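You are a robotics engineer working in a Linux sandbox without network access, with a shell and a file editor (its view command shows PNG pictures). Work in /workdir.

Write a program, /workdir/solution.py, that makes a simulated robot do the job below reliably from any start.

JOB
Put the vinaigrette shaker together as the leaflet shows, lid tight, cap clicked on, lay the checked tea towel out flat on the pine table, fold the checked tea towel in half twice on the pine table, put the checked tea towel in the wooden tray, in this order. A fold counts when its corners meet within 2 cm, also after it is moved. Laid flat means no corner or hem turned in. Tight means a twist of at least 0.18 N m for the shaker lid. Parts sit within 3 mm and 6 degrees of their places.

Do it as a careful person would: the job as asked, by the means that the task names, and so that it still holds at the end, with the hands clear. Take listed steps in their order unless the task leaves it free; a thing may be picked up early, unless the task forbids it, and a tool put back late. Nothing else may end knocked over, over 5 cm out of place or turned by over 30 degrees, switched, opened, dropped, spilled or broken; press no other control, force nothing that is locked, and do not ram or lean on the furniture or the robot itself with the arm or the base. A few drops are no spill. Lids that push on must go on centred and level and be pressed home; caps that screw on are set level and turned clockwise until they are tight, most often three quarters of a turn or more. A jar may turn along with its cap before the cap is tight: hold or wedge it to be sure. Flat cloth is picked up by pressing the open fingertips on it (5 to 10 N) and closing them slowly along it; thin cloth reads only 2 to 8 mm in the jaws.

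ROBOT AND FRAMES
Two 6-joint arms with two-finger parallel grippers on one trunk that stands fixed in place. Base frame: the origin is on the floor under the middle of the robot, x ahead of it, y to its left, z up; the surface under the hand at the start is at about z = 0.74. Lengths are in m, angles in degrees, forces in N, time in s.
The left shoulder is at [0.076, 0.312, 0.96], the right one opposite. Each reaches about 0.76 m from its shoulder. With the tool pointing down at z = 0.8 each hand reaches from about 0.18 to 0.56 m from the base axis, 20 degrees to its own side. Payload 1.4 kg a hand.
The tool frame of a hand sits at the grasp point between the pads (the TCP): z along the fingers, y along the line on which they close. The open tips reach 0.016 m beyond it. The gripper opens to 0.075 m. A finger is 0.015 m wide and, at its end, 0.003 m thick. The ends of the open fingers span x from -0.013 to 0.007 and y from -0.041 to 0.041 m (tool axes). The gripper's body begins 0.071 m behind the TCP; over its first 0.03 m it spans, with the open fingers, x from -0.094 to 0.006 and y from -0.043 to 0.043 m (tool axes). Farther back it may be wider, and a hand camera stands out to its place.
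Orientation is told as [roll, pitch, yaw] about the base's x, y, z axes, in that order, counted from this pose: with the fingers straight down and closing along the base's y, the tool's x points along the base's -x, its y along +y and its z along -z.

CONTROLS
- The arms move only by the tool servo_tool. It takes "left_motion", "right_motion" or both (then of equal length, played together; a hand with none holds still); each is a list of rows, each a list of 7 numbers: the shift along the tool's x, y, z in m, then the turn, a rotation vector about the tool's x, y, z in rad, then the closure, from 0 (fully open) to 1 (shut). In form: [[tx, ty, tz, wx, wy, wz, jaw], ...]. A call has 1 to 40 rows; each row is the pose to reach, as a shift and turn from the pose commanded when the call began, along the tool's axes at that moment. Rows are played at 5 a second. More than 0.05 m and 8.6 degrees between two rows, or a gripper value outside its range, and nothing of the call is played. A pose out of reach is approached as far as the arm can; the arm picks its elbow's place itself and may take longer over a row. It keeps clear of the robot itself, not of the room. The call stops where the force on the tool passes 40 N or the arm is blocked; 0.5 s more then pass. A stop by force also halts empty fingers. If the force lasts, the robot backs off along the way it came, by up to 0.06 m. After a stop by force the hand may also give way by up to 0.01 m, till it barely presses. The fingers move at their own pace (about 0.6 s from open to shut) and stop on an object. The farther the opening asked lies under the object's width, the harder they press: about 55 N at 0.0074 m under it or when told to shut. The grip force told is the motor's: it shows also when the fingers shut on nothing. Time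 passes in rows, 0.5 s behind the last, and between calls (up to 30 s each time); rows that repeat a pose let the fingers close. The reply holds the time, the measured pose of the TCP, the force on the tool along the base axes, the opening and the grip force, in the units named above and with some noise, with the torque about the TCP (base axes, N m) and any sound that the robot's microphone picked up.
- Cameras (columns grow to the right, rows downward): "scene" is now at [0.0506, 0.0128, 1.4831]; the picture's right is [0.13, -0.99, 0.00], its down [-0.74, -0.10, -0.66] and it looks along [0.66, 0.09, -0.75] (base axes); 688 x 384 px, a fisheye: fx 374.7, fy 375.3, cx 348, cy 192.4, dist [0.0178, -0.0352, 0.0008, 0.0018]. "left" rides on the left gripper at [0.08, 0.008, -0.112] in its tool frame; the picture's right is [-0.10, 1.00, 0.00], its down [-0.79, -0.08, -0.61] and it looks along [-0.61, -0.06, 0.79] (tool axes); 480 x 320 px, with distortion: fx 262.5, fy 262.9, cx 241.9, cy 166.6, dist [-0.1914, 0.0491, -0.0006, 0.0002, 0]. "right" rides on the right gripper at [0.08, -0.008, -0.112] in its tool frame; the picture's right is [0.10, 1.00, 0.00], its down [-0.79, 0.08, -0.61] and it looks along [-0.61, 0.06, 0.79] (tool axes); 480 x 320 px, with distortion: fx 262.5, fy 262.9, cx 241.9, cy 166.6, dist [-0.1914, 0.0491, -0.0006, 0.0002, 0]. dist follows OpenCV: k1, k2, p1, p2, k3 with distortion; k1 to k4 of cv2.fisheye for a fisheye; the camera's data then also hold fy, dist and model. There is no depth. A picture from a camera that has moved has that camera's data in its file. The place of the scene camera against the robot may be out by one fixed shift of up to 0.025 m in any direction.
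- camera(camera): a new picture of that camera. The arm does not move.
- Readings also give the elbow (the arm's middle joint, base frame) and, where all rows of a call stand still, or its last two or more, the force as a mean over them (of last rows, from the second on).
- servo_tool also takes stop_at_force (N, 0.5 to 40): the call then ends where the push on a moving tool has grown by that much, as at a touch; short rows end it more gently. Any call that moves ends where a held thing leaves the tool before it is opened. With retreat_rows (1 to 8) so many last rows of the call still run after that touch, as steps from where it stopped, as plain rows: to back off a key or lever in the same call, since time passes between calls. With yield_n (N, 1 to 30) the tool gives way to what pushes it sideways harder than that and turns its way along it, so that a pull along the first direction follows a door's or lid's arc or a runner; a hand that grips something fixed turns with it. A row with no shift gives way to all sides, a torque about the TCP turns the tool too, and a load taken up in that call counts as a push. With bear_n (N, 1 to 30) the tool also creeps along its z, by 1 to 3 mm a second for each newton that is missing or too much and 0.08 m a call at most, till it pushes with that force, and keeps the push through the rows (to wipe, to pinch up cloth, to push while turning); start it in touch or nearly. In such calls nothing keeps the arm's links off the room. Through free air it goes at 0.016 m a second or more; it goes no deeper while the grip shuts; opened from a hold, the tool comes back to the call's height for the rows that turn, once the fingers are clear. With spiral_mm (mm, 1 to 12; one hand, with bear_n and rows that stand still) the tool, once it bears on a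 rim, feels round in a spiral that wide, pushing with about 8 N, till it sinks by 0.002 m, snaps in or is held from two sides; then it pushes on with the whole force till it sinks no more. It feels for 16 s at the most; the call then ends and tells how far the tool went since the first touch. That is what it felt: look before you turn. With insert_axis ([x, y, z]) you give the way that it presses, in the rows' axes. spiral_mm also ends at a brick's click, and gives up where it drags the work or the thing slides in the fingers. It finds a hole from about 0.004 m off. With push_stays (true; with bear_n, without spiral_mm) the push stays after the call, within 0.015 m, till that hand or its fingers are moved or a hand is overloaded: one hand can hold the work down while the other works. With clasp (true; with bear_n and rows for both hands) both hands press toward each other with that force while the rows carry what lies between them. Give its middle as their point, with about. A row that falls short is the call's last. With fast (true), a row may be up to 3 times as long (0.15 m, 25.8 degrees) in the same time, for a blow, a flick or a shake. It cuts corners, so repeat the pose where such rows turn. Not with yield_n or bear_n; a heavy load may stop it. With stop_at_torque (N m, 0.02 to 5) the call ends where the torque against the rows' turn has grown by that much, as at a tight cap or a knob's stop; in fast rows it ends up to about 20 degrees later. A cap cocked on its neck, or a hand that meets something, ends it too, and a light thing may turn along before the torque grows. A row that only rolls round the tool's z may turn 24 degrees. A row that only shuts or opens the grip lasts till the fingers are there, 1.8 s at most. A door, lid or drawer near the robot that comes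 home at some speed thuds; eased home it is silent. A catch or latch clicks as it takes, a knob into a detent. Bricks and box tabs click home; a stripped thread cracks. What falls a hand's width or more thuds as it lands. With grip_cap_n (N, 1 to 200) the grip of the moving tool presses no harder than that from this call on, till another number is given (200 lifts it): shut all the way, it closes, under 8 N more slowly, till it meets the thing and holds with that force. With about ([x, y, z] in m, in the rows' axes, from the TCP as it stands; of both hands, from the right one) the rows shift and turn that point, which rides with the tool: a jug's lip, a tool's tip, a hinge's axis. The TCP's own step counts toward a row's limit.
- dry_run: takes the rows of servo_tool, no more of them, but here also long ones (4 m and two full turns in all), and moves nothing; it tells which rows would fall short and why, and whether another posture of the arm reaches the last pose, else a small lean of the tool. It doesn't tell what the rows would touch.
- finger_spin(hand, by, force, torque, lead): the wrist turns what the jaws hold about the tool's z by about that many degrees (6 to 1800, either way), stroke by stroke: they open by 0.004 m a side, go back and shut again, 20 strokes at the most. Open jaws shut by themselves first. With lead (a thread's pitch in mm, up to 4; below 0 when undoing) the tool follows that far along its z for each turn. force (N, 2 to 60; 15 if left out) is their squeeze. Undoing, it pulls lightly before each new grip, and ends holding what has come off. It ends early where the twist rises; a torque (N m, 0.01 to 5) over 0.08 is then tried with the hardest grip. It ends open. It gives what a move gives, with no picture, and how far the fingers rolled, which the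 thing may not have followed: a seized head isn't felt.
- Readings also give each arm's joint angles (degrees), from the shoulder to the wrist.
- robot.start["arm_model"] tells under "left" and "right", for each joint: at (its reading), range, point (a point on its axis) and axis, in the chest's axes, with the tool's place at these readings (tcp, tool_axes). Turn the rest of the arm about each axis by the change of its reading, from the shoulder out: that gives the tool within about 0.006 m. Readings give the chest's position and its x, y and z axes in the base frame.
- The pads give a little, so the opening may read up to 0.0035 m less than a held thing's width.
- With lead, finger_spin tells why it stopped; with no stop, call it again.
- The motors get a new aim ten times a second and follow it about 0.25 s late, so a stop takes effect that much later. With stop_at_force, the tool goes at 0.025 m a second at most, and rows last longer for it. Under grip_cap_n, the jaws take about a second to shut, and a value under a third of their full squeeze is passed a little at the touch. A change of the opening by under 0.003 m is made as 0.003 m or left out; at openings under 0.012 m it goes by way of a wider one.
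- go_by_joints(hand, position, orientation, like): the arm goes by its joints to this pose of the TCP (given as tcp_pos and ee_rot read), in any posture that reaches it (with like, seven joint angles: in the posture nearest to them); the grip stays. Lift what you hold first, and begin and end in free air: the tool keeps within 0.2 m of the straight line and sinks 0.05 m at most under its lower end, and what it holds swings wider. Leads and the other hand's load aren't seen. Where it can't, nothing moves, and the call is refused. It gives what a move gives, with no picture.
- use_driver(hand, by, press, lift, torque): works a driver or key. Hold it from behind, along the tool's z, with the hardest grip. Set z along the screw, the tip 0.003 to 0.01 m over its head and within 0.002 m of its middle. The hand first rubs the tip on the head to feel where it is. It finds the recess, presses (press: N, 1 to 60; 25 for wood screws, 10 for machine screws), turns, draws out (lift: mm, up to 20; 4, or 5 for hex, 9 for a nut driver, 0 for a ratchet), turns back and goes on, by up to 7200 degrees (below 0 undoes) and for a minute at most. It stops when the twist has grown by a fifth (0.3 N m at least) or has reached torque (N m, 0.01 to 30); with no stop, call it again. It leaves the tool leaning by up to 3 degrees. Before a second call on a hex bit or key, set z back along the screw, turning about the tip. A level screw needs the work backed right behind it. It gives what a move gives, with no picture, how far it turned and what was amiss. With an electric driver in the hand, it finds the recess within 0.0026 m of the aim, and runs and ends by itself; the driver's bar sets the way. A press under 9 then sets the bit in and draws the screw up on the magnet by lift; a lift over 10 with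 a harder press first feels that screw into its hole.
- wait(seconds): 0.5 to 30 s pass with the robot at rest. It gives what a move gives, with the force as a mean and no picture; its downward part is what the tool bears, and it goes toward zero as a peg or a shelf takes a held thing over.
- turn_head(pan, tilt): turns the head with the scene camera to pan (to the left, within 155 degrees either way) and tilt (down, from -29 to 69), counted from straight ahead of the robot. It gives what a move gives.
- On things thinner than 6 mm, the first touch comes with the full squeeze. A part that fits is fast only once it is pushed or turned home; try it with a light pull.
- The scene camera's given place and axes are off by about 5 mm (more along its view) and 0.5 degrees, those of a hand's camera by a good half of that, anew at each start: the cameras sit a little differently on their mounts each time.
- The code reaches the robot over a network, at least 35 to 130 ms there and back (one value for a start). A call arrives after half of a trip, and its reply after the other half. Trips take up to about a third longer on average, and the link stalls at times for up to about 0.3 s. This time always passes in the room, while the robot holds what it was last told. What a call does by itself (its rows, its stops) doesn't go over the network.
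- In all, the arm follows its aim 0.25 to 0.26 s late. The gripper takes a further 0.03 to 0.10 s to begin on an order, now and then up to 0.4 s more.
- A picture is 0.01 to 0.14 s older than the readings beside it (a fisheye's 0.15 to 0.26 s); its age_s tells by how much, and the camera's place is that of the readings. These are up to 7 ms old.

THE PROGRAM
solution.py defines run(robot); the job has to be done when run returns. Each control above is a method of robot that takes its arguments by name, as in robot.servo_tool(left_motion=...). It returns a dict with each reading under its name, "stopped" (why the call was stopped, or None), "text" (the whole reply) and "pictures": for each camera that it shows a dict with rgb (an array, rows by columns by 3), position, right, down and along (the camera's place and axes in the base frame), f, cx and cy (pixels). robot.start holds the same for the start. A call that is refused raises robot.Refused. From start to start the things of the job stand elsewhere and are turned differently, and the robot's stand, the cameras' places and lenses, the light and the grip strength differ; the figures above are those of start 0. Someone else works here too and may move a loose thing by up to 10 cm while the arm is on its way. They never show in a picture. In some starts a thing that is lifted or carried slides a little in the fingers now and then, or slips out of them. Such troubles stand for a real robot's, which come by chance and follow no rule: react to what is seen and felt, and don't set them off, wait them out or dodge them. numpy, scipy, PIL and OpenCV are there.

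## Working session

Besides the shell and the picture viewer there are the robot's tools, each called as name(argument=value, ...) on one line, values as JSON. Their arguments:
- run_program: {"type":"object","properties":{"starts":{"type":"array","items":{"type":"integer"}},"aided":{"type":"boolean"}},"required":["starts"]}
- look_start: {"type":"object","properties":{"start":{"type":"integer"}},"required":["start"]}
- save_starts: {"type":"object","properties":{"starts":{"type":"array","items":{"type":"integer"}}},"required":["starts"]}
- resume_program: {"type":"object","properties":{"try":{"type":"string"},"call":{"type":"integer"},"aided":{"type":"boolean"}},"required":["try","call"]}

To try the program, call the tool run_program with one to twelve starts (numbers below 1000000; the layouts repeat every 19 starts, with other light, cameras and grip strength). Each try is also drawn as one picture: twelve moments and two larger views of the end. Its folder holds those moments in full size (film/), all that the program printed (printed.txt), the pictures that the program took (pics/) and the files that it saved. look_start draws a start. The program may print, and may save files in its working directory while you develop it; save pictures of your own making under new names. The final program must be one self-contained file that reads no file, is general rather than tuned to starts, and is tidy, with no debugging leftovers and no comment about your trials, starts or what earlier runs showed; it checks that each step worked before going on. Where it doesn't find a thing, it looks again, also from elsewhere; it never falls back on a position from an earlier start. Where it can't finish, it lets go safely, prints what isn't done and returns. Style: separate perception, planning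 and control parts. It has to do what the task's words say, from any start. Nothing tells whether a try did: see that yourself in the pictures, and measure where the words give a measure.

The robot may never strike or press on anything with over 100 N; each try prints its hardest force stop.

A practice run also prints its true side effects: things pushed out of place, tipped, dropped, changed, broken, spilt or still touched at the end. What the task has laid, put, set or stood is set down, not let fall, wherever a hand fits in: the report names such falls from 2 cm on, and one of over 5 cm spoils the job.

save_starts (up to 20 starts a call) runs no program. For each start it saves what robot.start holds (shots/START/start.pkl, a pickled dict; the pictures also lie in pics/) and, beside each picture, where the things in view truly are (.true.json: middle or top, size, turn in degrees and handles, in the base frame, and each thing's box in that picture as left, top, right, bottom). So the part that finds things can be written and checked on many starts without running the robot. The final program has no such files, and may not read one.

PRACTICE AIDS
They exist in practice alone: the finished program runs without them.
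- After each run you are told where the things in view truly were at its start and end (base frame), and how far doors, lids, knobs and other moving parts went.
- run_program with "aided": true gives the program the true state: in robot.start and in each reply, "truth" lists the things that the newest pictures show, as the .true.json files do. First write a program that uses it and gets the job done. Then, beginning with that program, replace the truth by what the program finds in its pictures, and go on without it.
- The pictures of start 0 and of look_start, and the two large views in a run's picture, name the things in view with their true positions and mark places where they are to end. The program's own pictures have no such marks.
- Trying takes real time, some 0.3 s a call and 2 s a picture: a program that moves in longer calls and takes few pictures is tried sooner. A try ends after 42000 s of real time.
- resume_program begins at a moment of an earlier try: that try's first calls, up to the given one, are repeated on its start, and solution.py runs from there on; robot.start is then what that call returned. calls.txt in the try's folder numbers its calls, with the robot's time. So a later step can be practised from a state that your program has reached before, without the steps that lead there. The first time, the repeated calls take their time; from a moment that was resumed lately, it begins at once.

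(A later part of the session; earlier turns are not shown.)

```bash
cd /workdir/dev; cp -r src src_bak_101b
python3 - <<'E'
import re
p='src/26_cloth.py'; s=open(p).read()
# drop helpers that are no longer used, add the new ones
s=s.replace(s[s.index('    def corner_at(self, guess'):s.index('    def tip_toward(')],'')
s=s.replace(s[s.index('    def weave_at(self, corner'):s.index('def weave_yaw(')],'''    def corner_toward(self, way, near=None, within=1.0):
        """The square corner that points this way; failing that the outline's tip, with an angle of 180; or None."""
        tip = self.tip_toward(way, near, within)
        corner = tip and self.corner_near(Corner(tip.tip, -way), 0.025)
        return corner if corner and corner.square else tip and replace(tip, angle=180)

    @functools.cached_property
    def top(self):
        """The largest run of checks, which is that of the layer on top."""
        weaves, seeds = [Weave(self.checks[:0], None, 0)], self.checks
        while len(seeds) > 3 and len(weaves) < 9:
            seed = seeds[np.argmin(norm(seeds - seeds.mean(0)))]
            weaves.append(Weave(self.checks, seed, weave_yaw(self.checks[norm(self.checks - seed) < 0.065], 0), 0.005))
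            seeds = seeds[cKDTree(weaves[-1].points).query(seeds)[0] > 0]
        return max(weaves, key=lambda weave: len(weave.points))

    def free_corner(self, hands):
        """The corner of the top layer that lies well away from the places `hands`, or None."""
        if len(self.top.points) < 12:
            return None
        return best((reach if (reach := norm(self.top.points - corner.tip[:2]).min()) < 0.055 else math.inf, corner)
                    for corner in corners_of(self.contour, bluntest=140) if norm(hands - corner.tip).min() > 0.2)


''')
s=s.replace('''    angle: float = 90

''','''    angle: float = 90

    @property
    def square(self):
        return abs(self.angle - 90) < 15

''',1)
s=s.replace(s[s.index('    def corner(self, along, across):'):s.index('def patch(')],'''    def half(self, axis):
        """Half of the sheet's true length along one of its axes."""
        end = np.eye(2)[axis] * self.size / 2
        return norm(self.at(*end) - self.at(*-end)) / 2

    def raggedness(self):
        """How far the outline strays from the rectangle at most, or stays off one of its corners."""
        corners = np.array(list(itertools.product((-0.5, 0.5), repeat=2))) * self.size
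        return max(abs((abs(self.rim) - self.size / 2).max(1)).max(), cKDTree(self.rim).query(corners)[0].max())

    def seen_again(self, spot, cloth):
        """Where a spot, counted from the middle, lies in a closer view of the cloth; None if that view differs."""
        if len(cloth.checks) < 4:
            return None
        misses, matches = cKDTree(cloth.checks).query(self.weave.points)
        anchor = np.argmin(norm(self.weave.points - self.at(*spot)[:2]) + 2 * misses)
        weave = Weave(cloth.checks, cloth.checks[matches[anchor]], self.yaw)
        if len(weave.points) < 4 or misses[anchor] > 0.024:
            return None
        return vec(weave.place(self.middle + spot - self.weave.weft[anchor]), TABLE)


''')
open(p,'w').write(s)

p='src/32_cloth_planning.py'; s=open(p).read()
s=s.replace(s[s.index('def plan_spread('):s.index('def tips_at(')],'''def plan_spread(layout):
    """Where the towel is to lie, with a long hem toward the robot: off the tray, and off the board if it can be."""
    options, paper = [], cKDTree(WORKTOP.points(0)[layout.leaflet][:, :2])
    tray, board = (slab.outline(0.02)[0] for slab in (layout.tray, layout.board))
    for y, yaw in itertools.product(np.arange(-0.25, 0.1, 0.005), range(-6, 7, 2)):
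        spread = Slab(vec(NEAREST_HEM + 0.005 + USUAL_TOWEL[0] / 2, y), yaw, USUAL_TOWEL)
        wants = (3 * (0.03 - spread.distance(tray).min()), 0.025 - spread.distance(board).min(),
                 0.06 - paper.query(spread.outline(0.03)[0])[0].min())
        options.append((np.square(np.maximum(wants, 0)).sum() + (yaw / 300) ** 2 + (y / 30) ** 2, spread))
    return best(options)


def room_beyond(layout, spread):
    """How far from the middle of its place, away from the robot, the towel may hang without touching the leaflet."""
    paper = (WORKTOP.points(0)[layout.leaflet][:, :2] - spread.centre) @ spread.axes.T
    ahead = paper[abs(paper[:, 1]) < spread.size[1] / 2 + 0.02, 0]
    return min(ahead.min(initial=1.0) - 0.015, 0.615 - spread.centre[0])


def lane(layout):
    """Between which values of y the pine is bare, from the tray to the board."""
    return layout.tray.corners()[:, 1].max(), layout.board.corners()[:, 1].min()


''')
s=s.replace('USUAL_TOWEL = (0.34, 0.48)','USUAL_TOWEL, NEAREST_HEM = (0.34, 0.48), 0.232')
s=s.replace('''def subdivided(ways):''','''@dataclass
class Grip:
    """How a hand took the cloth: its station, the bearing from there into the cloth, and how high the table read."""
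    taken: Station
    inward: float
    sag: float

    def station(self, point, inward, lean=UPRIGHT):
        """The station at a point in which the cloth leaves the fingers as it did, but at the bearing `inward`."""
        turn = wrap(inward - self.inward)
        return Station(point + UP * self.sag, self.taken.yaw + turn, rotation(UP * turn) @ self.taken.lean + lean)


def subdivided(ways):''')
s=s[:s.index('@dataclass\nclass Bite')]+'''def plan_ridge(arm, point, inward, room, gap, pitch, leeway):
    """A pose that gathers the cloth along a hem, with the fingers pointing about `pitch` into the cloth; or None."""
    poses = [(lean * side, tips_at(point, tool_axes(inward + 90 - 90 * side, lean)))
             for side in (1, -1) for lean in range(-42, 43, 3)]
    return best((((lean - pitch) / leeway) ** 2 + 0.5 * awkwardness(arm, pose, room, gap), pose) for lean, pose in poses)


def giving_way(arms, holder, other, poses):
    """The pose in which a hand keeps its fingertips where they are and leaves the other arm room for its poses."""
    stations, postures = {holder: station_of(holder)}, [other.joints_for(pose) for pose in poses]
    fit = least_squares(lambda q: vec(*(strain(arms, {holder: q, other: posture}, stations) for posture in postures)),
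                        np.clip(holder.goal, Chain.LOW + 2.1, Chain.HIGH - 2.1), bounds=(Chain.LOW + 2, Chain.HIGH - 2),
                        x_scale=10, ftol=1e-3, max_nfev=40)
    return holder.chain.true_pose(fit.x, holder.errors)


def rolled(pose, angle):
    """The pose, tipped about its fingertips so that one finger comes down and the other goes up."""
    return pose.turned(rotation(unit(np.cross(pose.R[:, 1], UP)) * angle), pose.to_base(TIPS))


def draping(height, tension):
    """How far short of its end a hand is that holds cloth at this height, with the weight of `tension` pulling it back."""
    hanging = math.sqrt(height * height + 2 * height * tension)
    return hanging - tension * math.asinh(hanging / tension)


def laying(drop, doubt=0.02, floor=0.008):
    """The (distance from the end, height) stations of hands that lay out cloth which hangs `drop` below them.

    They glide in at a shallow angle, so that the table draws the hem out instead of turning it under.
    """
    glide = [(-2 * doubt - 0.005, drop + doubt + 0.01), (-2 * doubt, drop + doubt), (2 * doubt, drop - doubt)]
    stations = [(ahead - drop - 0.025, height) for ahead, height in glide]
    for height in np.arange(drop - doubt - 0.025, floor + 0.017, -0.025):
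        ahead = -0.025 * height / drop - draping(height, 0.28 * (drop - height))
        stations.append((max(ahead, stations[-1][0]), height))
    return stations + [(0, floor)]
'''
open(p,'w').write(s)
E
cat > src/60_towel.py <<'E'


def fingertips(arm):
    return arm.pose.to_base(TIPS)


class ClothHandler:
    """Pinches, carries and lets go of cloth."""

    def __init__(self, rig, layout, parts):
        self.rig, self.layout = rig, layout
        self.room = Room(layout, parts, heap=False)
        self.grips = {}

    def survey(self):
        return Cloth(self.rig.look(), self.layout)

    def glance(self, arm, point):
        return Cloth(self.rig.look(arm), self.layout, patch(point))

    def hover(self, poses):
        """Brings the open hands over {arm: Pose}, to where their cameras have a good view."""
        self.rig.follow({arm: [overhead(arm, pose.shifted(vec(0, 0.06 * arm.side, 0))), overhead(arm, pose, pose.p[2] + 0.065)]
                         for arm, pose in poses.items()}, hold=3, gap=WIDEST, grip_cap_n=200)

    def press_on(self, poses, gap, force, within=0.0025):
        """Sets the open fingertips down at {arm: Pose}. Returns how far over these they came to rest."""
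        rig, pushes = self.rig, dict.fromkeys(poses, 0.0)
        high, low = ({arm: pose.raised(height) for arm, pose in poses.items()} for height in (0.02, 0.004))
        rig.straight(high, pace=0.015, gap=gap)
        rig.settle(high, within=within, tries=4)
        rig.straight(low, pace=0.006, free=False)
        for _ in range(7):
            light = [arm for arm in poses if arm.force[2] < force - 2]
            if not light:
                break
            for arm in light:
                pushes[arm] += min(force - arm.force[2], 4 if arm.force[2] < 3 else 7)
            rig.follow({arm: [low[arm]] for arm in light}, least=2, push={arm: -UP * pushes[arm] for arm in light})
        trace("pressed", [(mm(a.pose.p - p.p), round(a.force[2], 1)) for a, p in poses.items()])  #DBG
        return {arm: arm.pose.p[2] - pose.p[2] for arm, pose in poses.items()}

    def level(self, arms, gap):
        """Tips the pressing hands till both fingers of each bear."""
        bounds, last = {arm: [-math.inf, math.inf] for arm in arms}, dict.fromkeys(arms, 0)
        log = {arm: [] for arm in arms}  #DBG
        for _ in range(9):
            goals = {}
            for arm in arms:
                axes, roll = arm.pose.R, math.degrees(arm.pose.R[2, 1])
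                lever = (arm.torque - np.cross(axes @ TIPS, arm.force)) @ unit(np.cross(axes[:, 1], UP)) / max(arm.force[2], 3)
                log[arm].append(mm(lever))  #DBG
                if abs(lever) > 0.22 * gap:
                    way, bounds[arm][int(lever < 0)] = np.sign(lever), roll
                    step = np.clip((bounds[arm][int(lever > 0)] - roll) * way / 2, 0.2, 0.8 * min(2 * abs(lever) / gap, 1) ** 2 + 0.1)
                    goals[arm], last[arm] = rolled(arm.target, way * (step + 0.3 * (way != last[arm]))), way
            if not goals:
                break
            self.rig.nudge(goals)
        trace("level", list(log.values()))  #DBG

    def work_jaws(self, arms, gap, rows):
        """Opens or shuts the fingers on cloth.

        Cloth that gives in the jaws ends a call as if it had been dropped, so the call is taken up again.
        """
        goals, push = {arm: [arm.target] for arm in arms}, {arm: arm.load for arm in arms}
        for _ in range(4):
            with contextlib.suppress(Dropped):
                return self.rig.follow(goals, gap=gap, push=push, least=rows, hold=3, free=False)
            for arm in arms:
                arm.gap, rows = arm.opening, 4

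    def pinch(self, inwards, sags):
        """Shuts the pressing fingers along the cloth and lifts them clear. {arm: bearing} leads into the cloth."""
        self.work_jaws(inwards, 0, rows=8)
        self.rig.straight({arm: arm.pose.raised(0.006) for arm in inwards}, pace=0.01)
        self.grips.update({arm: Grip(station_of(arm), inward, sags[arm]) for arm, inward in inwards.items()})
        trace("pinched", [(a.name, a.opening, round(yaw_of(a.pose)), round(angle_between(a.pose.R[:, 2], -UP)), towel_held(a)) for a in inwards])  #DBG
        self.check_grips()

    def check_grips(self):
        for arm in self.grips:
            if arm.opening < 0.0004:
                raise Dropped(f"the {arm.name} hand has no hold on the towel")

    def carry(self, ways, pace=0.025, **options):
        """Takes the fingertips together along {arm: [Station]}."""
        routes = plan_carry(self.rig.arms, ways)
        trace("carry", round(min(arm_gap(self.rig.arms, dict(zip(routes, ps))) for ps in zip(*routes.values())), 3), [(max(round(angle_between(p.R[:, 2], -UP)) for p in r), round(angle_between(r[-1].R[:, 2], -UP)), round(yaw_of(r[-1])), round(1000 * norm(r[-1].to_base(TIPS) - ways[a][-1].point))) for a, r in routes.items()])  #DBG
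        self.rig.follow(routes, pace=pace, **options)
        self.check_grips()

    def release(self, *arms, gap=0.045):
        """Opens the fingers and takes them up over everything."""
        for arm in arms:
            self.grips.pop(arm, None)
        self.work_jaws(arms, gap, rows=5)
        self.rig.straight({arm: overhead(arm, arm.target, arm.target.p[2] + 0.05) for arm in arms}, pace=0.012, hold=0)
        self.rig.straight({arm: overhead(arm, arm.target.shifted(vec(0, 0.04 * arm.side, 0))) for arm in arms}, hold=0)

    def put_down(self, *arms):
        """Lowers what the hands hold onto whatever lies under them and lets go."""
        heights = ndimage.maximum_filter(self.layout.heights * ~self.layout.leaflet, 19)
        stations = {arm: station_of(arm) for arm in arms}
        for station in stations.values():
            station.point[2] = TABLE + 0.018 + self.layout.at(station.point[None], heights)[0]
        self.rig.follow(plan_carry(self.rig.arms, {arm: [station] for arm, station in stations.items()}), pace=0.02)
        self.release(*arms)

    def free_hands(self):
        """Sets the towel down over bare pine, if it is held, and parks the hands."""
        holders = [arm for arm in self.grips if arm.opening >= 0.0004]
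        with contextlib.suppress(Trouble):
            stations = {arm: station_of(arm) for arm in holders if arm.target.p[2] > TABLE + 0.06}
            for arm, station in stations.items():
                station.point[:2] = np.clip(station.point[:2], (0.3, lane(self.layout)[0] + 0.02), (0.5, lane(self.layout)[1] + 0.02))
            if stations:
                self.rig.follow(plan_carry(self.rig.arms, {arm: [station] for arm, station in stations.items()}))
            if holders:
                self.put_down(*holders)
        self.grips.clear()
        if low := [arm for arm in self.rig.arms if arm.target.p[2] < OVERHEAD - 0.01 or arm.gap < 0.03]:
            self.release(*low)
        park(self.rig)


class Spreader(ClothHandler):
    """Opens the towel out and lays it flat, with a long hem toward the robot."""

    GAP, INSET = 0.05, 0.018
    AWAY, BACK = 1, -1

    def __init__(self, rig, layout, parts):
        super().__init__(rig, layout, parts)
        self.place = plan_spread(layout)

    def corner_pose(self, arm, corner, facing, inset):
        """The pose astride a corner, as near to its tip as the hand can get; or None."""
        poses = (plan_pinch(self.rig.arms, arm, corner.tip + corner.inward * (inset + deeper), astride(corner, facing), self.room, self.GAP)
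                 for deeper in (0, 0.012, 0.025, 0.04))
        return next(filter(None, poses), None)

    def take_corners(self, corners, facing, inset=INSET):
        """Pinches {arm: Corner}, after a close look at each."""
        poses = {arm: self.corner_pose(arm, corner, facing, inset) for arm, corner in corners.items()}
        if None in poses.values():
            raise Trouble("a corner of the towel is out of reach")
        self.hover(poses)
        for arm, corner in corners.items():
            seen = self.glance(arm, corner.tip).corner_toward(-corner.inward, corner.tip, 0.04)
            trace("corner", arm.name, round(corner.angle), seen and (round(seen.angle), mm(seen.tip - corner.tip), near_truth(seen.tip)))  #DBG
            if seen is None:
                raise Trouble("the towel is not where it was")
            seen = replace(seen, inward=seen.inward if seen.square else corner.inward)
            poses[arm] = self.corner_pose(arm, seen, facing, inset + 0.005 * (not seen.square)) or poses[arm]
        self.pinch({arm: bearing(corner.inward) for arm, corner in corners.items()}, self.press_on(poses, self.GAP, 8))

    def abreast(self, stations, span, trailing, **options):
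        """Takes both hands, `span` apart, through (along, height) stations over the towel's place.

        The held corners point at one another, and `trailing` degrees away from the robot.
        """
        ways = {arm: [self.grips[arm].station(self.place.at(along, arm.side * span / 2, TABLE + height),
                                              self.place.yaw - arm.side * (90 - trailing)) for along, height in stations]
                for arm in self.rig.arms}
        self.carry({arm: [replace(station, yaw=np.clip(station.yaw, -95, 95), lean=UPRIGHT) for station in way]
                    for arm, way in ways.items()}, **options)

    def lift(self, height):
        self.carry({arm: [replace(station_of(arm), point=at_height(fingertips(arm), max(fingertips(arm)[2], TABLE + height)))]
                    for arm in self.grips}, hold=0)

    def stretch(self, station, span, trailing):
        """Moves the hands apart, from `span` on, till the cloth holds them back. Returns its length between them."""
        left, right = self.rig.arms
        for wanted in np.arange(span, 0.66, 0.016):
            self.abreast([station], wanted, trailing, free=wanted == span)
            apart = norm(fingertips(left) - fingertips(right))
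            if norm(left.target.to_base(TIPS) - right.target.to_base(TIPS)) - apart > 0.008:
                trace("stretched", span, wanted, apart, towel_truth(self.rig.look() and None))  #DBG
                return apart
        raise Dropped("the towel does not come taut between the hands")

    def trail(self, cloth):
        """Hangs the towel from the right hand by a tip and trails its lowest corner out for the left to take."""
        left, right = self.rig.arms
        tips = (replace(tip, inward=heading(way + 180)) for way in (0, -45, -90, 45, -135) if (tip := cloth.tip_toward(heading(way))))
        tip = next((tip for tip in tips if self.corner_pose(right, tip, None, 0.02)), None)
        if tip is None:
            raise Trouble("the towel is out of reach")
        self.take_corners({right: tip}, None, 0.02)
        start, y = station_of(right), min(self.place.centre[1] + 0.17, 0.07)
        self.carry({right: [replace(start, point=at_height(start.point, 0.9) + vec(0.2 * (0.4 - start.point[0]), 0, 0)),
                            Station(vec(0.42, y - 0.04, 1.1), 20, UPRIGHT), Station(vec(0.4, y, 1.38), 30, UPRIGHT)]}, hold=6)
        self.carry({right: [Station(vec(0.4, y - aside, z), yaw, UPRIGHT)
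                            for aside, z, yaw in ((0.1, 1.31, 0), (0.3, 1.17, -40), (0.52, 1.0, -70))]})
        tip = self.survey().tip_toward(heading(90))
        trace("trailed", tip and (tip.tip, near_truth(tip.tip)))  #DBG
        if tip is None:
            raise Dropped("the towel does not trail on the table")
        self.take_corners({left: tip}, False)

    def take_long_hem(self, cloth):
        """From any heap, comes to hold the towel by about the ends of a long hem.

        Held by a tip and the corner farthest from that, it is mostly doubled along a diagonal. Laid out so, it
        shows the corner of its upper half, from which a long hem runs to one hand. The other hand takes that corner.
        """
        left, right = self.rig.arms
        self.trail(cloth)
        span = norm(fingertips(left) - fingertips(right)) - 0.02
        self.lift(0.16)
        self.abreast([(-0.08, 0.36)], span - 0.02, 0, hold=0)
        span = self.stretch((-0.17, 0.36), span, 0) - 0.012
        self.abreast([(-0.18, 0.33), (-0.03, 0.225), (0.05, 0.16), (0.125, 0.08)], span, 0)
        cloth = self.survey()
        corner = cloth.free_corner(np.array([fingertips(arm) for arm in self.rig.arms]))
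        trace("shown", len(cloth.top.points), corner and (round(corner.angle), near_truth(corner.tip), round(weave_yaw(cloth.top.points, 0))))  #DBG
        if corner is None:
            raise Trouble("no corner of the towel shows")
        if abs(weave_yaw(cloth.top.points, self.place.yaw) - self.place.yaw) < 10:
            return span - 0.04
        nearer, farther = sorted(self.rig.arms, key=lambda arm: norm(fingertips(arm) - corner.tip))
        self.put_down(nearer)
        self.take_corners({nearer: corner}, False)
        return norm(fingertips(nearer) - fingertips(farther)) - 0.01

    def hem(self, cloth, side):
        """The corners, by hand, at the ends of the far (AWAY) or near (BACK) hem; None if that is no long one."""
        corners = {arm: cloth.corner_toward(heading(self.place.yaw + arm.side * (90 - 45 * side))) for arm in self.rig.arms}
        if None in corners.values() or len(cloth.top.points) < 35:
            return None
        across = corners[self.rig.left].tip - corners[self.rig.right].tip
        yaw = bearing(across) - 90
        trace("hem", side, mm(norm(across)), round(yaw), round(weave_yaw(cloth.top.points, yaw)), [(round(c.angle), near_truth(c.tip)) for c in corners.values()])  #DBG
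        if not 0.4 < norm(across) < 0.53 or abs(yaw) > 30 or abs(weave_yaw(cloth.top.points, yaw) - yaw) > 12:
            return None
        return {arm: replace(corner, inward=heading(yaw - arm.side * (90 + 45 * side))) for arm, corner in corners.items()}

    def take_hem(self, corners, side):
        self.take_corners(corners, side == self.AWAY)
        return norm(fingertips(self.rig.left) - fingertips(self.rig.right)) - 0.01

    def draw_back(self, span):
        """Hangs the towel from the held hem and draws it out toward the robot, which shows its other long hem."""
        start, drop = room_beyond(self.layout, self.place), self.place.size[0] - 0.025
        way = laying(drop, 0.03)
        self.lift(0.12)
        self.abreast([(start - 0.08, drop + 0.05)], span - 0.01, 45, hold=0)
        span = self.stretch((start - 0.04, drop + 0.06), span, 45) - 0.004
        for _ in range(2):
            self.abreast([(start, drop + 0.06)], span, 45, hold=5)
            self.abreast([(along, height) for ahead, height in way if (along := start - ahead + way[0][0]) > -0.14]
                         + [(-0.145, 0.08)], span, 45, pace=0.02)
            corners = self.hem(self.survey(), self.AWAY)
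            trace("drawn")  #DBG
            if corners and all(corner.square for corner in corners.values()):
                break
        self.put_down(*self.rig.arms)
        park(self.rig)

    def lay_out(self, span):
        """Hangs the towel from the held hem and lays it out away from the robot."""
        drop, end = self.place.size[0] - 0.02, self.place.size[0] / 2 - 0.012
        way = [(end + ahead, height) for ahead, height in laying(drop)]
        self.lift(0.12)
        self.abreast([(0, drop + 0.04)], span - 0.01, -45, hold=0)
        span = self.stretch((way[0][0] + 0.04, drop + 0.04), span, -45) - 0.003
        self.abreast(way[:1], span, -45, hold=8)
        spy("hang")  #DBG
        self.abreast(way[1:], span, -45, pace=0.016)
        self.release(*self.rig.arms)
        park(self.rig)

    def flat(self, cloth):
        """The towel as a Sheet if it lies flat and within reach for folding, or else None."""
        if len(cloth.top.points) < 60:
            return None
        sheet = Sheet(cloth, self.place.yaw)
        trace("flat?", len(cloth.checks), len(sheet.weave.points), mm(sheet.size), mm([2 * sheet.half(0), 2 * sheet.half(1)]), mm(sheet.raggedness()), round(sheet.yaw), mm(sheet.at(-sheet.size[0] / 2, 0)), *sides(), level=0)  #DBG
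        whole = sheet.raggedness() < 0.014 and (sheet.size > (0.345, 0.48)).all()
        return sheet if whole and sheet.at(-sheet.size[0] / 2, 0)[0] > NEAREST_HEM - 0.008 and abs(sheet.yaw) < 15 else None

    def improve(self, cloth, afresh):
        """One round of laying the towel out, by the best hem that shows."""
        near, far = (None if afresh else self.hem(cloth, side) for side in (self.BACK, self.AWAY))
        good_near, good_far = (sum(corner.square for corner in hem.values()) if hem else -1 for hem in (near, far))
        if good_far <= good_near:
            self.draw_back(self.take_hem(near, self.BACK) if near else self.take_long_hem(cloth))
            far = self.hem(self.survey(), self.AWAY)
            if far is None:
                raise Trouble("the towel has not come open")
        self.lay_out(self.take_hem(far, self.AWAY))

    def spread(self, rounds=6):
        """Lays the towel out till it lies flat, and returns it as a Sheet."""
        cloth = self.survey()
        for count in range(rounds):
            try:
                self.improve(cloth, afresh=count == 3)
            except Trouble as trouble:
                print(f"While laying the towel out: {trouble}.")
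                trace("TROUBLE", trouble)  #DBG
                self.free_hands()
            cloth = self.survey()
            trace("laid", count, towel_truth())  #DBG
            if sheet := self.flat(cloth):
                return sheet
        raise Trouble("the towel does not come to lie flat")


@dataclass
class Ridge:
    """Where a hand gathers a sheet to lift it by the middle: at which end of the new crease, how far in from the
    edge, and with its fingers pointing `pitch` degrees, give or take `leeway`, into the cloth."""
    end: int
    inset: float
    pitch: float = 0
    leeway: float = 22


class Folder(ClothHandler):
    """Halves the towel by lifting it along its middle, so that both halves hang, and laying it down again."""

    GAP = 0.056

    def take_ridges(self, sheet, axis, ridges, offset):
        """Pinches {arm: Ridge} on the line that halves this axis of the sheet, or runs `offset` beside that."""
        spots = {arm: np.roll((offset, ridge.end * sheet.size[1 - axis] / 2), axis) for arm, ridge in ridges.items()}
        inwards = {arm: sheet.yaw + 90 * (1 - axis) + 90 * (1 + ridge.end) for arm, ridge in ridges.items()}
        points = {arm: sheet.at(*spots[arm]) + heading(inwards[arm]) * ridge.inset for arm, ridge in ridges.items()}
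        poses = {arm: plan_ridge(arm, points[arm], inwards[arm], self.room, self.GAP, ridge.pitch, ridge.leeway)
                 for arm, ridge in ridges.items()}
        if None in poses.values():
            raise Trouble("the towel's middle is out of reach")
        for holder, (arm, pose) in itertools.product(self.grips, poses.items()):
            self.rig.straight({holder: giving_way(self.rig.arms, holder, arm, [pose, overhead(arm, pose, pose.p[2] + 0.065)])}, pace=0.012)
        self.hover(poses)
        for arm, ridge in ridges.items():
            cloth, inward = self.glance(arm, points[arm]), heading(inwards[arm])
            seen = sheet.seen_again(spots[arm], cloth)
            beyond = None if seen is None else cloth.edge_offset(seen, heading(inwards[arm] + 90), -inward, (-0.02, 0.02), 0.03)
            trace("ridge", arm.name, None if seen is None else mm(seen - sheet.at(*spots[arm])), beyond and mm(beyond))  #DBG
            if seen is None:
                raise Trouble("the towel is not where it was")
            poses[arm] = poses[arm].shifted(seen + inward * (ridge.inset - (beyond or 0)) - points[arm])
        sags = self.press_on(poses, self.GAP, 9, 0.0015)
        self.level(poses, self.GAP)
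        spy("down", *poses); before = C(), {a: fingertips(a) for a in poses}  #DBG
        self.pinch(inwards, sags)
        trace("gathered", [(mm(before[1][a] - poses[a].to_base(TIPS)), mm(fingertips(a) - before[1][a])) for a in poses], mm((C() - before[0])[:, :2]))  #DBG

    def lay_doubled(self, drop, crease, way, back):
        """Lifts the held middle till both halves hang, and lays them out along `way` with the crease ending at a place.

        At the end the fingers point `back` degrees backward.
        """
        arms, along = self.rig.arms, heading(way)
        starts = {arm: station_of(arm) for arm in arms}
        across = at_height(starts[arms[0]].point - starts[arms[1]].point, 0)
        span, stations = norm(across) + 0.004, laying(drop)
        for height, pace in ((0.03, 0.008), (stations[0][1], 0.02)):
            self.carry({arm: [replace(start, point=at_height(start.point, TABLE + height + self.grips[arm].sag) + unit(across) * arm.side * 0.002)]
                        for arm, start in starts.items()}, pace, hold=0, push={arm: unit(across) * arm.side * 4 for arm in arms})
        outward = {arm: heading(way + 90 * arm.side) for arm in arms}
        ways = {arm: [self.grips[arm].station(vec(crease, TABLE + height) + outward[arm] * span / 2 + along * ahead,
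                                              way - 90 * arm.side, -along * back * max(1 - height / drop, 0))
                      for ahead, height in stations] for arm in arms}
        pull = {arm: outward[arm] * 4 for arm in arms}
        self.carry({arm: ways[arm][:1] for arm in arms}, 0.02, hold=8, push=pull)
        spy("hanging", *arms); trace(*uv(way))  #DBG
        self.carry({arm: ways[arm][1:] for arm in arms}, 0.012, push=pull)
        self.rig.relax(*arms)
        self.release(*arms)
        park(self.rig)

    def fold_across(self, sheet, offset=0.0):
        """Brings the short hems together. They end on the right, the lower one jutting out a little."""
        self.take_ridges(sheet, 1, {self.rig.left: Ridge(-1, 0.012)}, offset)
        self.take_ridges(sheet, 1, {self.rig.right: Ridge(1, 0.012)}, offset)
        mark("held1", self)  #DBG
        self.lay_doubled(sheet.half(1) - self.GAP / 2, vec(0.41, min(lane(self.layout)[1] - 0.045, 0.08)), 80, 10)

    def fold_again(self, sheet, offset=0.0):
        """Halves the first crease. The right hand takes the two hems, pointing under the upper one."""
        self.take_ridges(sheet, 0, {self.rig.right: Ridge(-1, 0.011, 27, 6), self.rig.left: Ridge(1, 0.016, 10)}, offset)
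        mark("held2", self)  #DBG
        self.lay_doubled(sheet.half(0) - self.GAP / 2, vec(0.47, np.clip(np.mean(lane(self.layout)) - 0.05, -0.18, -0.06)), -35, 22)


class Stower(ClothHandler):
    """Moves the folded towel into the tray without letting it hang."""

    def turn_to_tray(self, sheet):
        """Presses on the towel and slides it to lie beside the tray, square to it. The sheet's axis runs to its crease."""
        right, tray = self.rig.right, self.layout.tray
        start, end = sheet.at(0, 0), tray.at(0, TRAY_SIZE[1] / 2 + 0.06 + sheet.half(0))
        turn = wrap(tray.yaw - 90 - sheet.yaw)
        poses = [tips_at(start + (end - start) * share, tool_axes(sheet.yaw + 90 + turn * share)) for share in np.linspace(0, 1, 9)]
        self.hover({right: poses[0]})
        sag = self.press_on({right: poses[0]}, WIDEST, 6, 0.005)[right]
        self.level([right], WIDEST)
        tilt = poses[0].R.T @ right.target.R
        self.rig.follow({right: [Pose(pose.p + UP * sag, pose.R @ tilt) for pose in poses[1:]]}, pace=0.012, push={right: -UP * 6})
        trace("slid", right.force)  #DBG
        self.rig.relax(right)
        self.release(right, gap=WIDEST)
        park(self.rig, right)

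    def draw_in(self, sheet, lift=0.05):
        """Takes the towel by the middle of its crease and draws it low over the tray's wall."""
        right, tray = self.rig.right, self.layout.tray
        spot, out = vec(sheet.size[0] / 2, 0), heading(sheet.yaw)
        point = sheet.at(*spot) - out * 0.01
        pose = plan_pinch(self.rig.arms, right, point, [(0, sheet.yaw + 90)], self.room, 0.05)
        if pose is None:
            raise Trouble("the towel's crease is out of reach")
        self.hover({right: pose})
        beyond = self.glance(right, point).edge_offset(sheet.at(*spot), heading(sheet.yaw + 90), out, (-0.03, 0.03), 0.03)
        if beyond is None:
            raise Trouble("the towel is not where it was")
        self.pinch({right: sheet.yaw + 180}, self.press_on({right: pose.shifted(out * beyond)}, 0.05, 8))
        wall, end = TRAY_SIZE[1] / 2, 0.012 - sheet.half(0)
        way = [(wall + 0.04, 0.7 * lift), (wall, lift), (0.05, lift), (0, 0.8 * lift), (end, 0.018)]
        self.carry({right: [self.grips[right].station(tray.at(0, across, TABLE + height), tray.yaw + 90) for across, height in way]}, 0.012)
        spy("in")  #DBG
        self.release(right, gap=0.035)
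        park(self.rig, right)
E
cat >> dbg.py <<'E'
def sides():
    c=C(); return 'sides',mm(norm(c-np.roll(c,-1,0))),'diag',mm(norm(c[:2]-c[2:])),'open',TRUTH.get('checked tea towel',{}).get('lies_open'),'top',TRUTH.get('checked tea towel',{}).get('top_z')
def uv(way):
    c=C(); k=np.argmax(c[:,2]); return 'uv',mm((c-c[k])@np.array([heading(way),heading(way+90)]).T),'z',mm(c[:,2]-TABLE),'max',mm(norm(c[:,None]-c).max())
PARTS=[{}]
def mark(name,job): checkpoint(name,job.rig,(job.layout,PARTS[0],{a.name:g for a,g in job.grips.items()}))
def resume(robot,cls):
    rig,(layout,parts,*extra)=restore(robot,BLOB); PARTS[0]=parts; job=cls(rig,layout,parts.values())
    if extra and isinstance(extra[0],dict): job.grips={getattr(rig,n):g for n,g in extra[0].items()}
    return job
def other(job,cls): return cls(job.rig,job.layout,PARTS[0].values())
E
cat > mk.sh <<'E'
#!/bin/bash
# mk.sh LIB RUN CHECKPOINT CLASS 'body'
cd /workdir/dev; cat $1 > /tmp/x.py; printf 'def body(robot):\n    job=resume(robot,%s); rig=job.rig; L,R=rig.arms\n    %s\n' "$4" "$5" >> /tmp/x.py; python3 build.py /tmp/x.py $2 $3
E
cat > y0.py <<'E'
E
./mk.sh y0.py 101_start62 fold2 Stower 'S=Sheet(job.survey(),-35); trace(mm(S.size),S.yaw,*uv(S.yaw),level=0); job.turn_to_tray(S); S=Sheet(job.survey(),job.layout.tray.yaw-90); trace(mm(S.size),S.yaw,job.layout.tray.yaw,*uv(S.yaw),level=0); mark("turned",job); job.draw_in(S); job.survey(); trace(*uv(S.yaw),level=0)'
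```

```text
resume 101_start62 call 478
```

resume_program(try="101_start62", call=478, aided=true)

```text
start 62: the program ran to its end; ended at 1095 s after 31 calls; force stops 0; side effects: none; picture: runs/102_start62/film.png
truly, at the start (base frame, m): vinaigrette shaker middle [0.567, 0.199, 0.767], turned 81.0 degrees; strainer insert middle [0.406, 0.342, 0.754], turned -126.0 degrees; shaker lid middle [0.308, 0.396, 0.764], turned -136.0 degrees; spout cap middle [0.326, 0.236, 0.755], turned -21.0 degrees; checked tea towel middle [0.373, -0.029, 0.764], its own corners [[0.402, -0.084, 0.741], [0.246, 0.004, 0.741], [0.295, -0.092, 0.743], [0.57, -0.007, 0.741]], 16% lying open; pine table top [0.535, -0.05, 0.74], turned -90.0 degrees; linen tray top [0.336, -0.437, 0.745], turned -99.0 degrees; prep board middle [0.36, 0.296, 0.743], turned -94.0 degrees
truly, at the end (base frame, m): vinaigrette shaker middle [0.34, 0.584, 0.8], turned -77.0 degrees; shaker lid middle [0.34, 0.584, 0.862], turned 17.0 degrees; spout cap middle [0.34, 0.584, 0.878], turned -72.0 degrees; checked tea towel middle [0.329, -0.445, 0.75], its own corners [[0.223, -0.358, 0.76], [0.209, -0.358, 0.756], [0.24, -0.315, 0.746], [0.254, -0.334, 0.751]], 27% lying open; pine table top [0.535, -0.05, 0.74], turned -90.0 degrees; linen tray top [0.336, -0.437, 0.745], turned -99.0 degrees; wooden tray middle [0.336, -0.437, 0.755], turned -99.0 degrees; prep board middle [0.36, 0.296, 0.743], turned -94.0 degrees
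[479] [190, 260] -35.91 uv [[0, 0], [18, -19], [-8, -7], [11, 13]] z [10, 6, 1, 2] max 33
[492] [187, 259] -89.46 -8.225 uv [[0, 0], [18, -19], [-8, -6], [11, 14]] z [11, 6, 1, 2] max 34
[509] uv [[0, 0], [0, -14], [-43, 17], [-24, 31]] z [20, 16, 6, 11] max 54
real 147 calls 509
```

```bash
cd /workdir/dev; ./t.sh 102_start62 300; ./zz.sh 102_start62 0 3 0.8
```

```text
[479] [190, 260] -35.91 uv [[0, 0], [18, -19], [-8, -7], [11, 13]] z [10, 6, 1, 2] max 33
[483] pressed [([0, -1, 9], (4.9))]
[485] level [[21, 20, 15]]
[486] slid [3.52 2.03 5.8 ]
[492] [187, 259] -89.46 -8.225 uv [[0, 0], [18, -19], [-8, -6], [11, 14]] z [11, 6, 1, 2] max 34
[492] checkpoint turned
[499] pressed [([-1, -1, 8], (9.0))]
[502] pinched [('right', 0.0084, 0, 2, 'holds c3 at [-108.  135.  -14.]')]
[502] carry 0.487 [(3, 0, -9, 0)]
[504] in [[224, -358, 20], [209, -358, 17], [241, -315, 6], [255, -334, 11]] []
[509] uv [[0, 0], [0, -14], [-43, 17], [-24, 31]] z [20, 16, 6, 11] max 54
```

View /workdir/view/a.png

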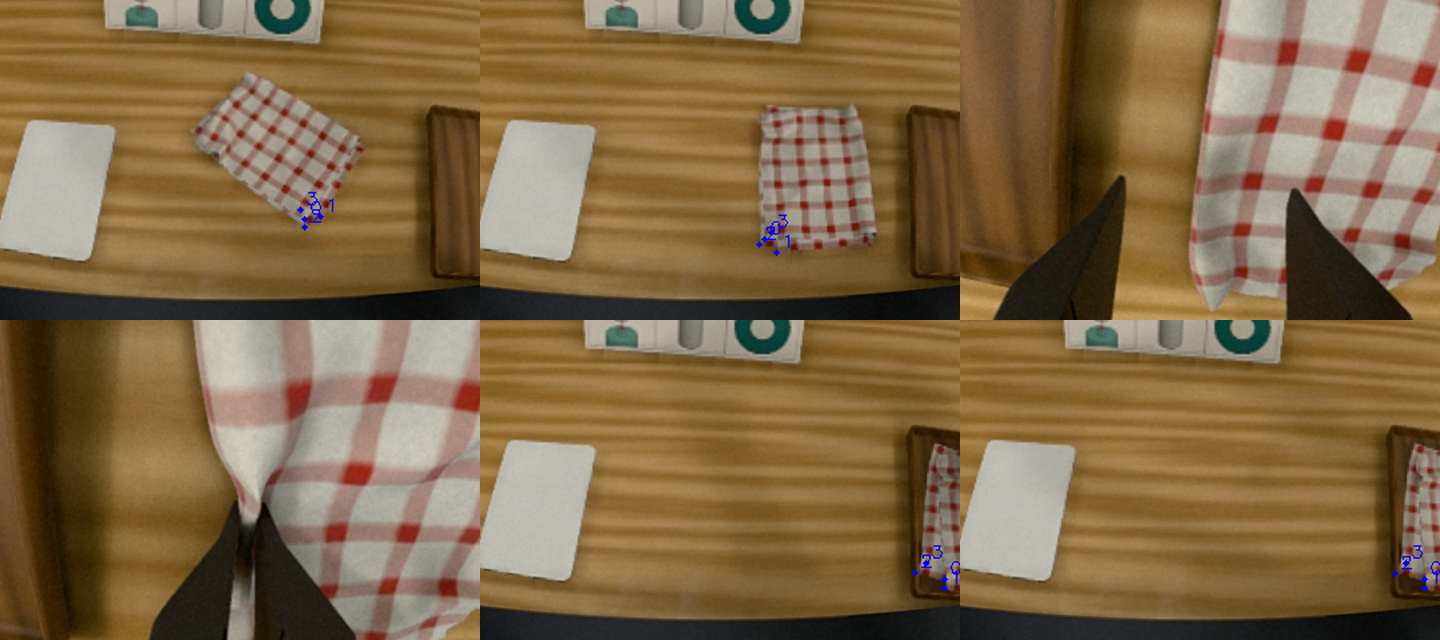

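```bash
cd /workdir/dev; cat > /tmp/q.py <<'E'
from env import *
L=load_log(sys.argv[1])
for v in L['views']:
    sol_dev.TRUTH.update(v.truth); c=C(); w=float(sys.argv[2])
    print(v.call,'scene' if v.fisheye else 'hand',mm(c[0]),mm((c-c[0])@np.array([heading(w),heading(w+90)]).T)[1:],mm(c[:,2]-TABLE),mm(norm(c[:,None]-c).max()))
E
cp /tmp/q.py uvs.py; python3 uvs.py 102_start62 -92; grep -n "def plough" -A16 xm.py; ./t.sh 064_start62 200 | tail -22
```

```text
479 scene [304, -109, 750] [[26, 5], [1, -10], [-5, 17]] [10, 6, 1, 2] 33
492 scene [272, -77, 751] [[19, -18], [-8, -6], [11, 14]] [11, 6, 1, 2] 34
494 hand [272, -77, 751] [[19, -18], [-8, -6], [11, 14]] [11, 6, 1, 2] 34
502 hand [266, -94, 755] [[20, -18], [-10, -8], [7, 14]] [15, 9, 1, 2] 36
504 scene [224, -358, 760] [[1, -15], [-44, 15], [-25, 30]] [20, 17, 6, 11] 55
509 scene [223, -358, 760] [[0, -14], [-44, 15], [-25, 30]] [20, 16, 6, 11] 54
47:def plough(job,a,edge,inward,yaw,pitch=0,depth=0.028,gap=0.042,force=8,thick=0.004,share=1,spy=None):
48-    """inner finger at depth from the edge; the outer one ploughs"""
49-    rig=job.rig; u=heading(inward); axes=tool_axes(yaw,pitch); mid=edge+u*(depth-gap/2)
50-    axes=rotation(np.cross(u,UP)*math.degrees(thick/gap))@axes; pose=tips_at(at_height(mid,TABLE+thick/2),axes)
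51-    trace('gaps',arm_gap(rig.arms,{a:pose}),body_gap(a,a.joints_for(pose)),a.margin(pose),level=0)
52-    if norm((pose.p-a.target.p)[:2])>0.06: rig.travel(a,leant_into_reach(a,pose.backed(0.055),2),hold=0,gap=gap,grip_cap_n=200)
53-    c0=C(); pose=level(job,a,job.press_on(a,pose,gap,force,0.0015),gap); p0=fingertips(a); rig.look(a)
54-    if spy: rig.look(spy)
55-    slide_jaws(job,{a:u*gap/2*share},0); o=a.opening; p1=fingertips(a); pose=pose.shifted(at_height(p1-pose.to_base(TIPS),0))
56-    job.grips[a]=wrap(yaw_of(pose)-inward); rig.straight({a:pose.raised(0.005)},pace=0.01); rig.look(a)
57-    if spy: rig.look(spy)
58-    trace('plough',a.name,'open',o,a.opening,'down',mm(p0-mid),'went',round(1000*(p1-p0)@u),'held',near_truth(fingertips(a)),'moved',mm(C()-c0),level=0); job.check_grips()
59-def edge_seen(job,a,point,inward,yaw,pitch=0):
60-    rig=job.rig; pose=tips_at(point,tool_axes(yaw,pitch)); rig.travel(a,leant_into_reach(a,pose.backed(0.06),2),hold=3,gap=WIDEST,grip_cap_n=200)
61-    cloth=Cloth(rig.look(a),job.layout,patch(point)); u=heading(inward)[:2]; d=cloth.contour-point[:2]; s=d@u; near=(abs(cross2(d,u))<0.012)&(abs(s)<0.025)
62-    shift=np.median(s[near]) if near.any() else 0; trace('edge',round(1000*shift),level=0); return point+heading(inward)*shift
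63-def drag1(job,lift=0.05):
[464] sheet [189, 251] -3.17 [385, -41, 740] c1-c0 [6, 5, 0] c2-c3 [24, 4, 12] c3-c0 [-15, -4, 4] max 27 top 0.78
[466] edge -2
[466] gaps 0.3861 0.05145 14.41
[473] pressed [-3.155 -2.755  6.03 ] 11.01 3.42
[479] level right [-25, -16, -14, -19, -15, -17] 4.24
[483] plough right open 0.0028 0.0028 down [-3, -3, 9] went 13 held {} moved [[-2, 1, 0], [-2, 2, 0], [-3, 1, -1], [-4, 2, 1]]
[483] carry 0.3872
[485] turned c1-c0 [-7, 6, 0] c2-c3 [-6, 26, 9] c3-c0 [4, -17, 4] max 28 top 0.783
[485] carry 0.4786
[487] carry 0.5262
[489] carry 0.5524
[491] in c1-c0 [-8, 4, 1] c2-c3 [-5, 28, 13] c3-c0 [1, -26, 4] max 31 top 0.776
[497] stowed c1-c0 [-8, 4, 1] c2-c3 [-5, 27, 14] c3-c0 [1, -25, 3] max 31 top 0.776
[497] checkpoint stowed
```

View /workdir/runs/102_start62/film.png

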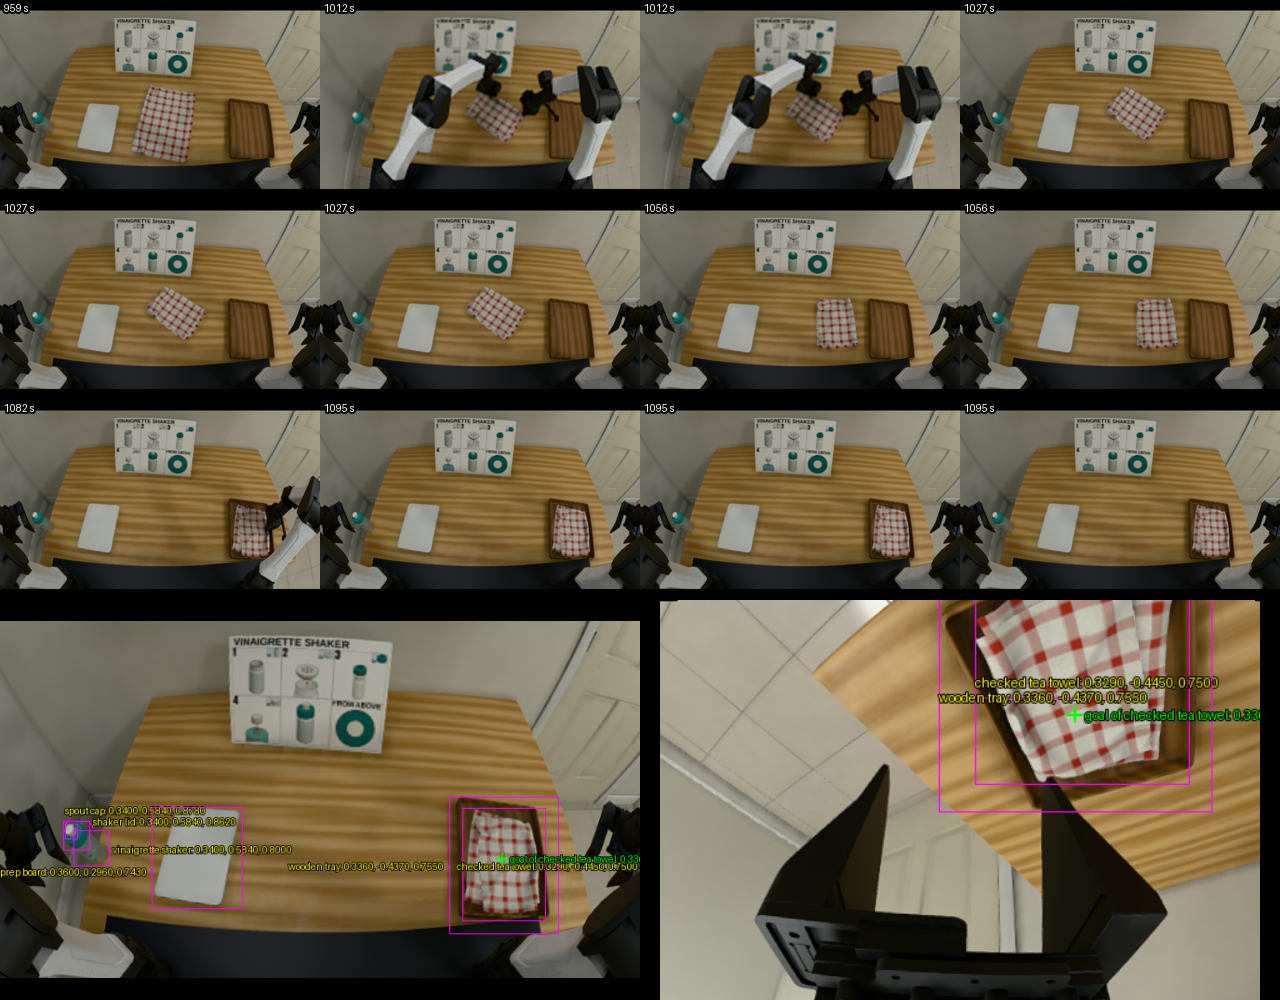

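```bash
cd /workdir/dev; ./t.sh 030_start59 220 | head -40; echo; ./t.sh 030_start63 260 | grep -n -i -B4 -A3 "trouble" | head -60; ./t.sh 030_start73 200 | grep -i -E "trouble|checkpoint"
```

```text
[3] tray 0.9215
[33] calibrated [-0.1  0.3  0.4  0.3 -0.6  0.2  3.5  1.3  2.5 -0.8  2.   0.3 -0.6  0.   0.   0.8  1.  -0.1  1.8 -1.6  1.6  8.4 -0.3 10.5  0.8  0.9  1.6 -0.3  0.2  0.  10.5  4.6  7.4 -0.3  0.3  0.3 10.3  5.4 -3.
 -7.3 -3.7 -1.4] [[127, 58], [117, 84, 77, 104, 97, 96], [36, 32, 49, 100, 57, 74, 23, 62]]
[33] find lid 0.8111 0.8987 [0.264 0.346 0.766] 3.904e-05
[33] find strainer 0.8315 0.8206 [0.363 0.34  0.754] 9.478e-05
[33] find bottle 0.6555 0.6084 [0.562 0.234 0.768] 90.95
[33] find bottle 0.6013 0.6023 [0.561 0.234 0.768] 91.04
[33] find bottle 0.5905 0.5923 [0.563 0.234 0.768] 91.03
[33] find cap 0.6969 0.9206 [0.332 0.214 0.755] 2.248e-05
[33] checkpoint cal
[37] located bottle 0.6936 [0.562 0.234 0.767] 90.97 err [-0.2 -3.  -1.2] t91/90
[40] last look 0.5303 [-0.906  0.031 -0.033]
[47] gripped 0.0549 [-0.904  0.638 -2.125]
[59] lowered [ 1.08   0.838 -1.362] [ 0.19 -0.09  4.03]
[67] located bottle 0.5445 [0.328 0.073 0.767] 89.35 err [-2.2 -1.4  0.1] t89/90
[69] last look 0.5493 [2.162 3.615 0.665]
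[72] gripped 0.0545 [ 0.052  0.441 -0.073]
[76] held 0.535 [-9.916 -0.032  6.689] 2.629 err [-2.8  1.1  1. ] t5/4
[76] TROUBLE stand the bottle up there is no way to set the bottle down
[78] 0, in debug_run
    try: body(robot)
         ~~~~^^^^^^^
  File "solution.py", line 2464, in body
    rig,layout,parts=shaker_first(robot); job=TowelJob(rig,layout,parts.values()); job.parts=parts; L,R=rig.arms
                     ~~~~~~~~~~~~^^^^^^^
  File "solution.py", line 2413, in shaker_first
    trace('TROUBLE',name,t,level=0); job.free_hands()
                                     ~~~~~~~~~~~~~~^^
  File "solution.py", line 1964, in free_hands
    self.put(standing(self.held.kind, plan_site(arm, self.room(), self.in_hand())))
    ~~~~~~~~^^^^^^^^^^^^^^^^^^^^^^^^^^^^^^^^^^^^^^^^^^^^^^^^^^^^^^^^^^^^^^^^^^^^^^^
  File "solution.py", line 1942, in put
    self.lower(self.carry(goal), 4)
               ~~~~~~~~~~^^^^^^
  File "solution.py", line 1889, in carry
    raise Trouble(f"there is no way to set the {kind.name} down")
<run_path>.Trouble: there is no way to set the bottle down


50-[226] lowered [-2.551 -0.477  2.897] [ 1.31 -0.09  4.46]
51-[234] located shaker 0.8818 [0.383 0.409 0.811] 0.0003192 err [-1.9 -1.   0.4] t0/0
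52-[238] located cap 0.9886 [0.22  0.061 0.749] 1.993e-05 err [-0.8 -5.6  0.6] t0/0
53-[240]    > left hand out of reach, approached as far as the arm can: row 16 (row 16: the arm would meet the robot's body; short by 0.018 m and 0.0 degrees)
54:[240] TROUBLE click the cap on the arm was stopped: out of reach
55-[247] located shaker 0.9007 [0.383 0.409 0.811] 0.0003349 err [-1.7 -1.1  0.4] t0/0
56-[251] located cap 0.9932 [0.22  0.061 0.749] 1.821e-05 err [-0.8 -5.7  0.6] t0/0
57-[253]    > left hand out of reach, approached as far as the arm can: row 16 (row 16: the arm would meet the robot's body; short by 0.012 m and 0.0 degrees)
58:[253] TROUBLE click the cap on the arm was stopped: out of reach
59-[260] located shaker 0.9071 [0.383 0.409 0.811] 0.0003356 err [-1.7 -1.   0.3] t0/0
60-[264] located cap 0.9912 [0.22  0.062 0.749] 2.296e-05 err [-0.6 -5.5  0.6] t0/0
61-[266]    > left hand out of reach, approached as far as the arm can: row 16 (row 16: the arm would meet the robot's body; short by 0.007 m and 0.0 degrees)
62:[266] TROUBLE click the cap on the arm was stopped: out of reach
63-[271] bottle[0.385, 0.41, 0.8]t0y146 strainer[0.385, 0.41, 0.859]t0y15 lid[0.385, 0.41, 0.862]t0y-143 cap[0.221, 0.067, 0.748]t0y73
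64-[271] checkpoint done
65-[278] pressed [-0.293  0.201 -2.094] [ 1.33 -1.15  7.72] [-0.01   0.283 -0.004]
--
69-[298] pinched 0.0017 -82.51 holds c2 at [-3.  5. -8.]
70-[302] stretch 0.474 0.4265 15.73
71-[303] stretched 0.4265 open 0.08 top 1.131 [ 0.329 -0.13   0.848] [0.323 0.176 0.78 ] [0.314 0.193 1.072] [ 0.269 -0.221  1.082]
72-[305] flaps [None, (array([ 0.271, -0.171,  0.74 ]), 107, 68, 'c0 err [-77.  -4.  -1.]')] open 0.64 top 0.857 [ 0.348 -0.167  0.741] [0.25  0.184 0.741] [0.552 0.182 0.801] [ 0.509 -0.225  0.81 ]
73:[305] TROUBLE the towel's corners do not show
74-[316] pressed [-0.504  1.763 -1.594] [-0.79 -0.95  7.07] [ 0.482  0.087 -0.021]
75-[319] pinched 0.0031 0.1086 holds c3 at [-35. -14.   0.]
76-[324] trailed Corner(tip=array([ 0.392, -0.065,  0.74 ]), inward=array([ 0.176, -0.984,  0.   ]), angle=90) c1 err [-0. -7. -3.]
[33] checkpoint cal
[126] TROUBLE put the lid on the lid is no longer where it was
[303] checkpoint done
[341] TROUBLE the arm was stopped: out of reach
[358] TROUBLE the left hand cannot get at a corner of the towel
[374] TROUBLE the right hand has no hold on the towel
[376] checkpoint laid
    raise Trouble(f"the {arm.name} hand cannot get at a corner of the towel")
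<run_path>.Trouble: the left hand cannot get at a corner of the towel
```

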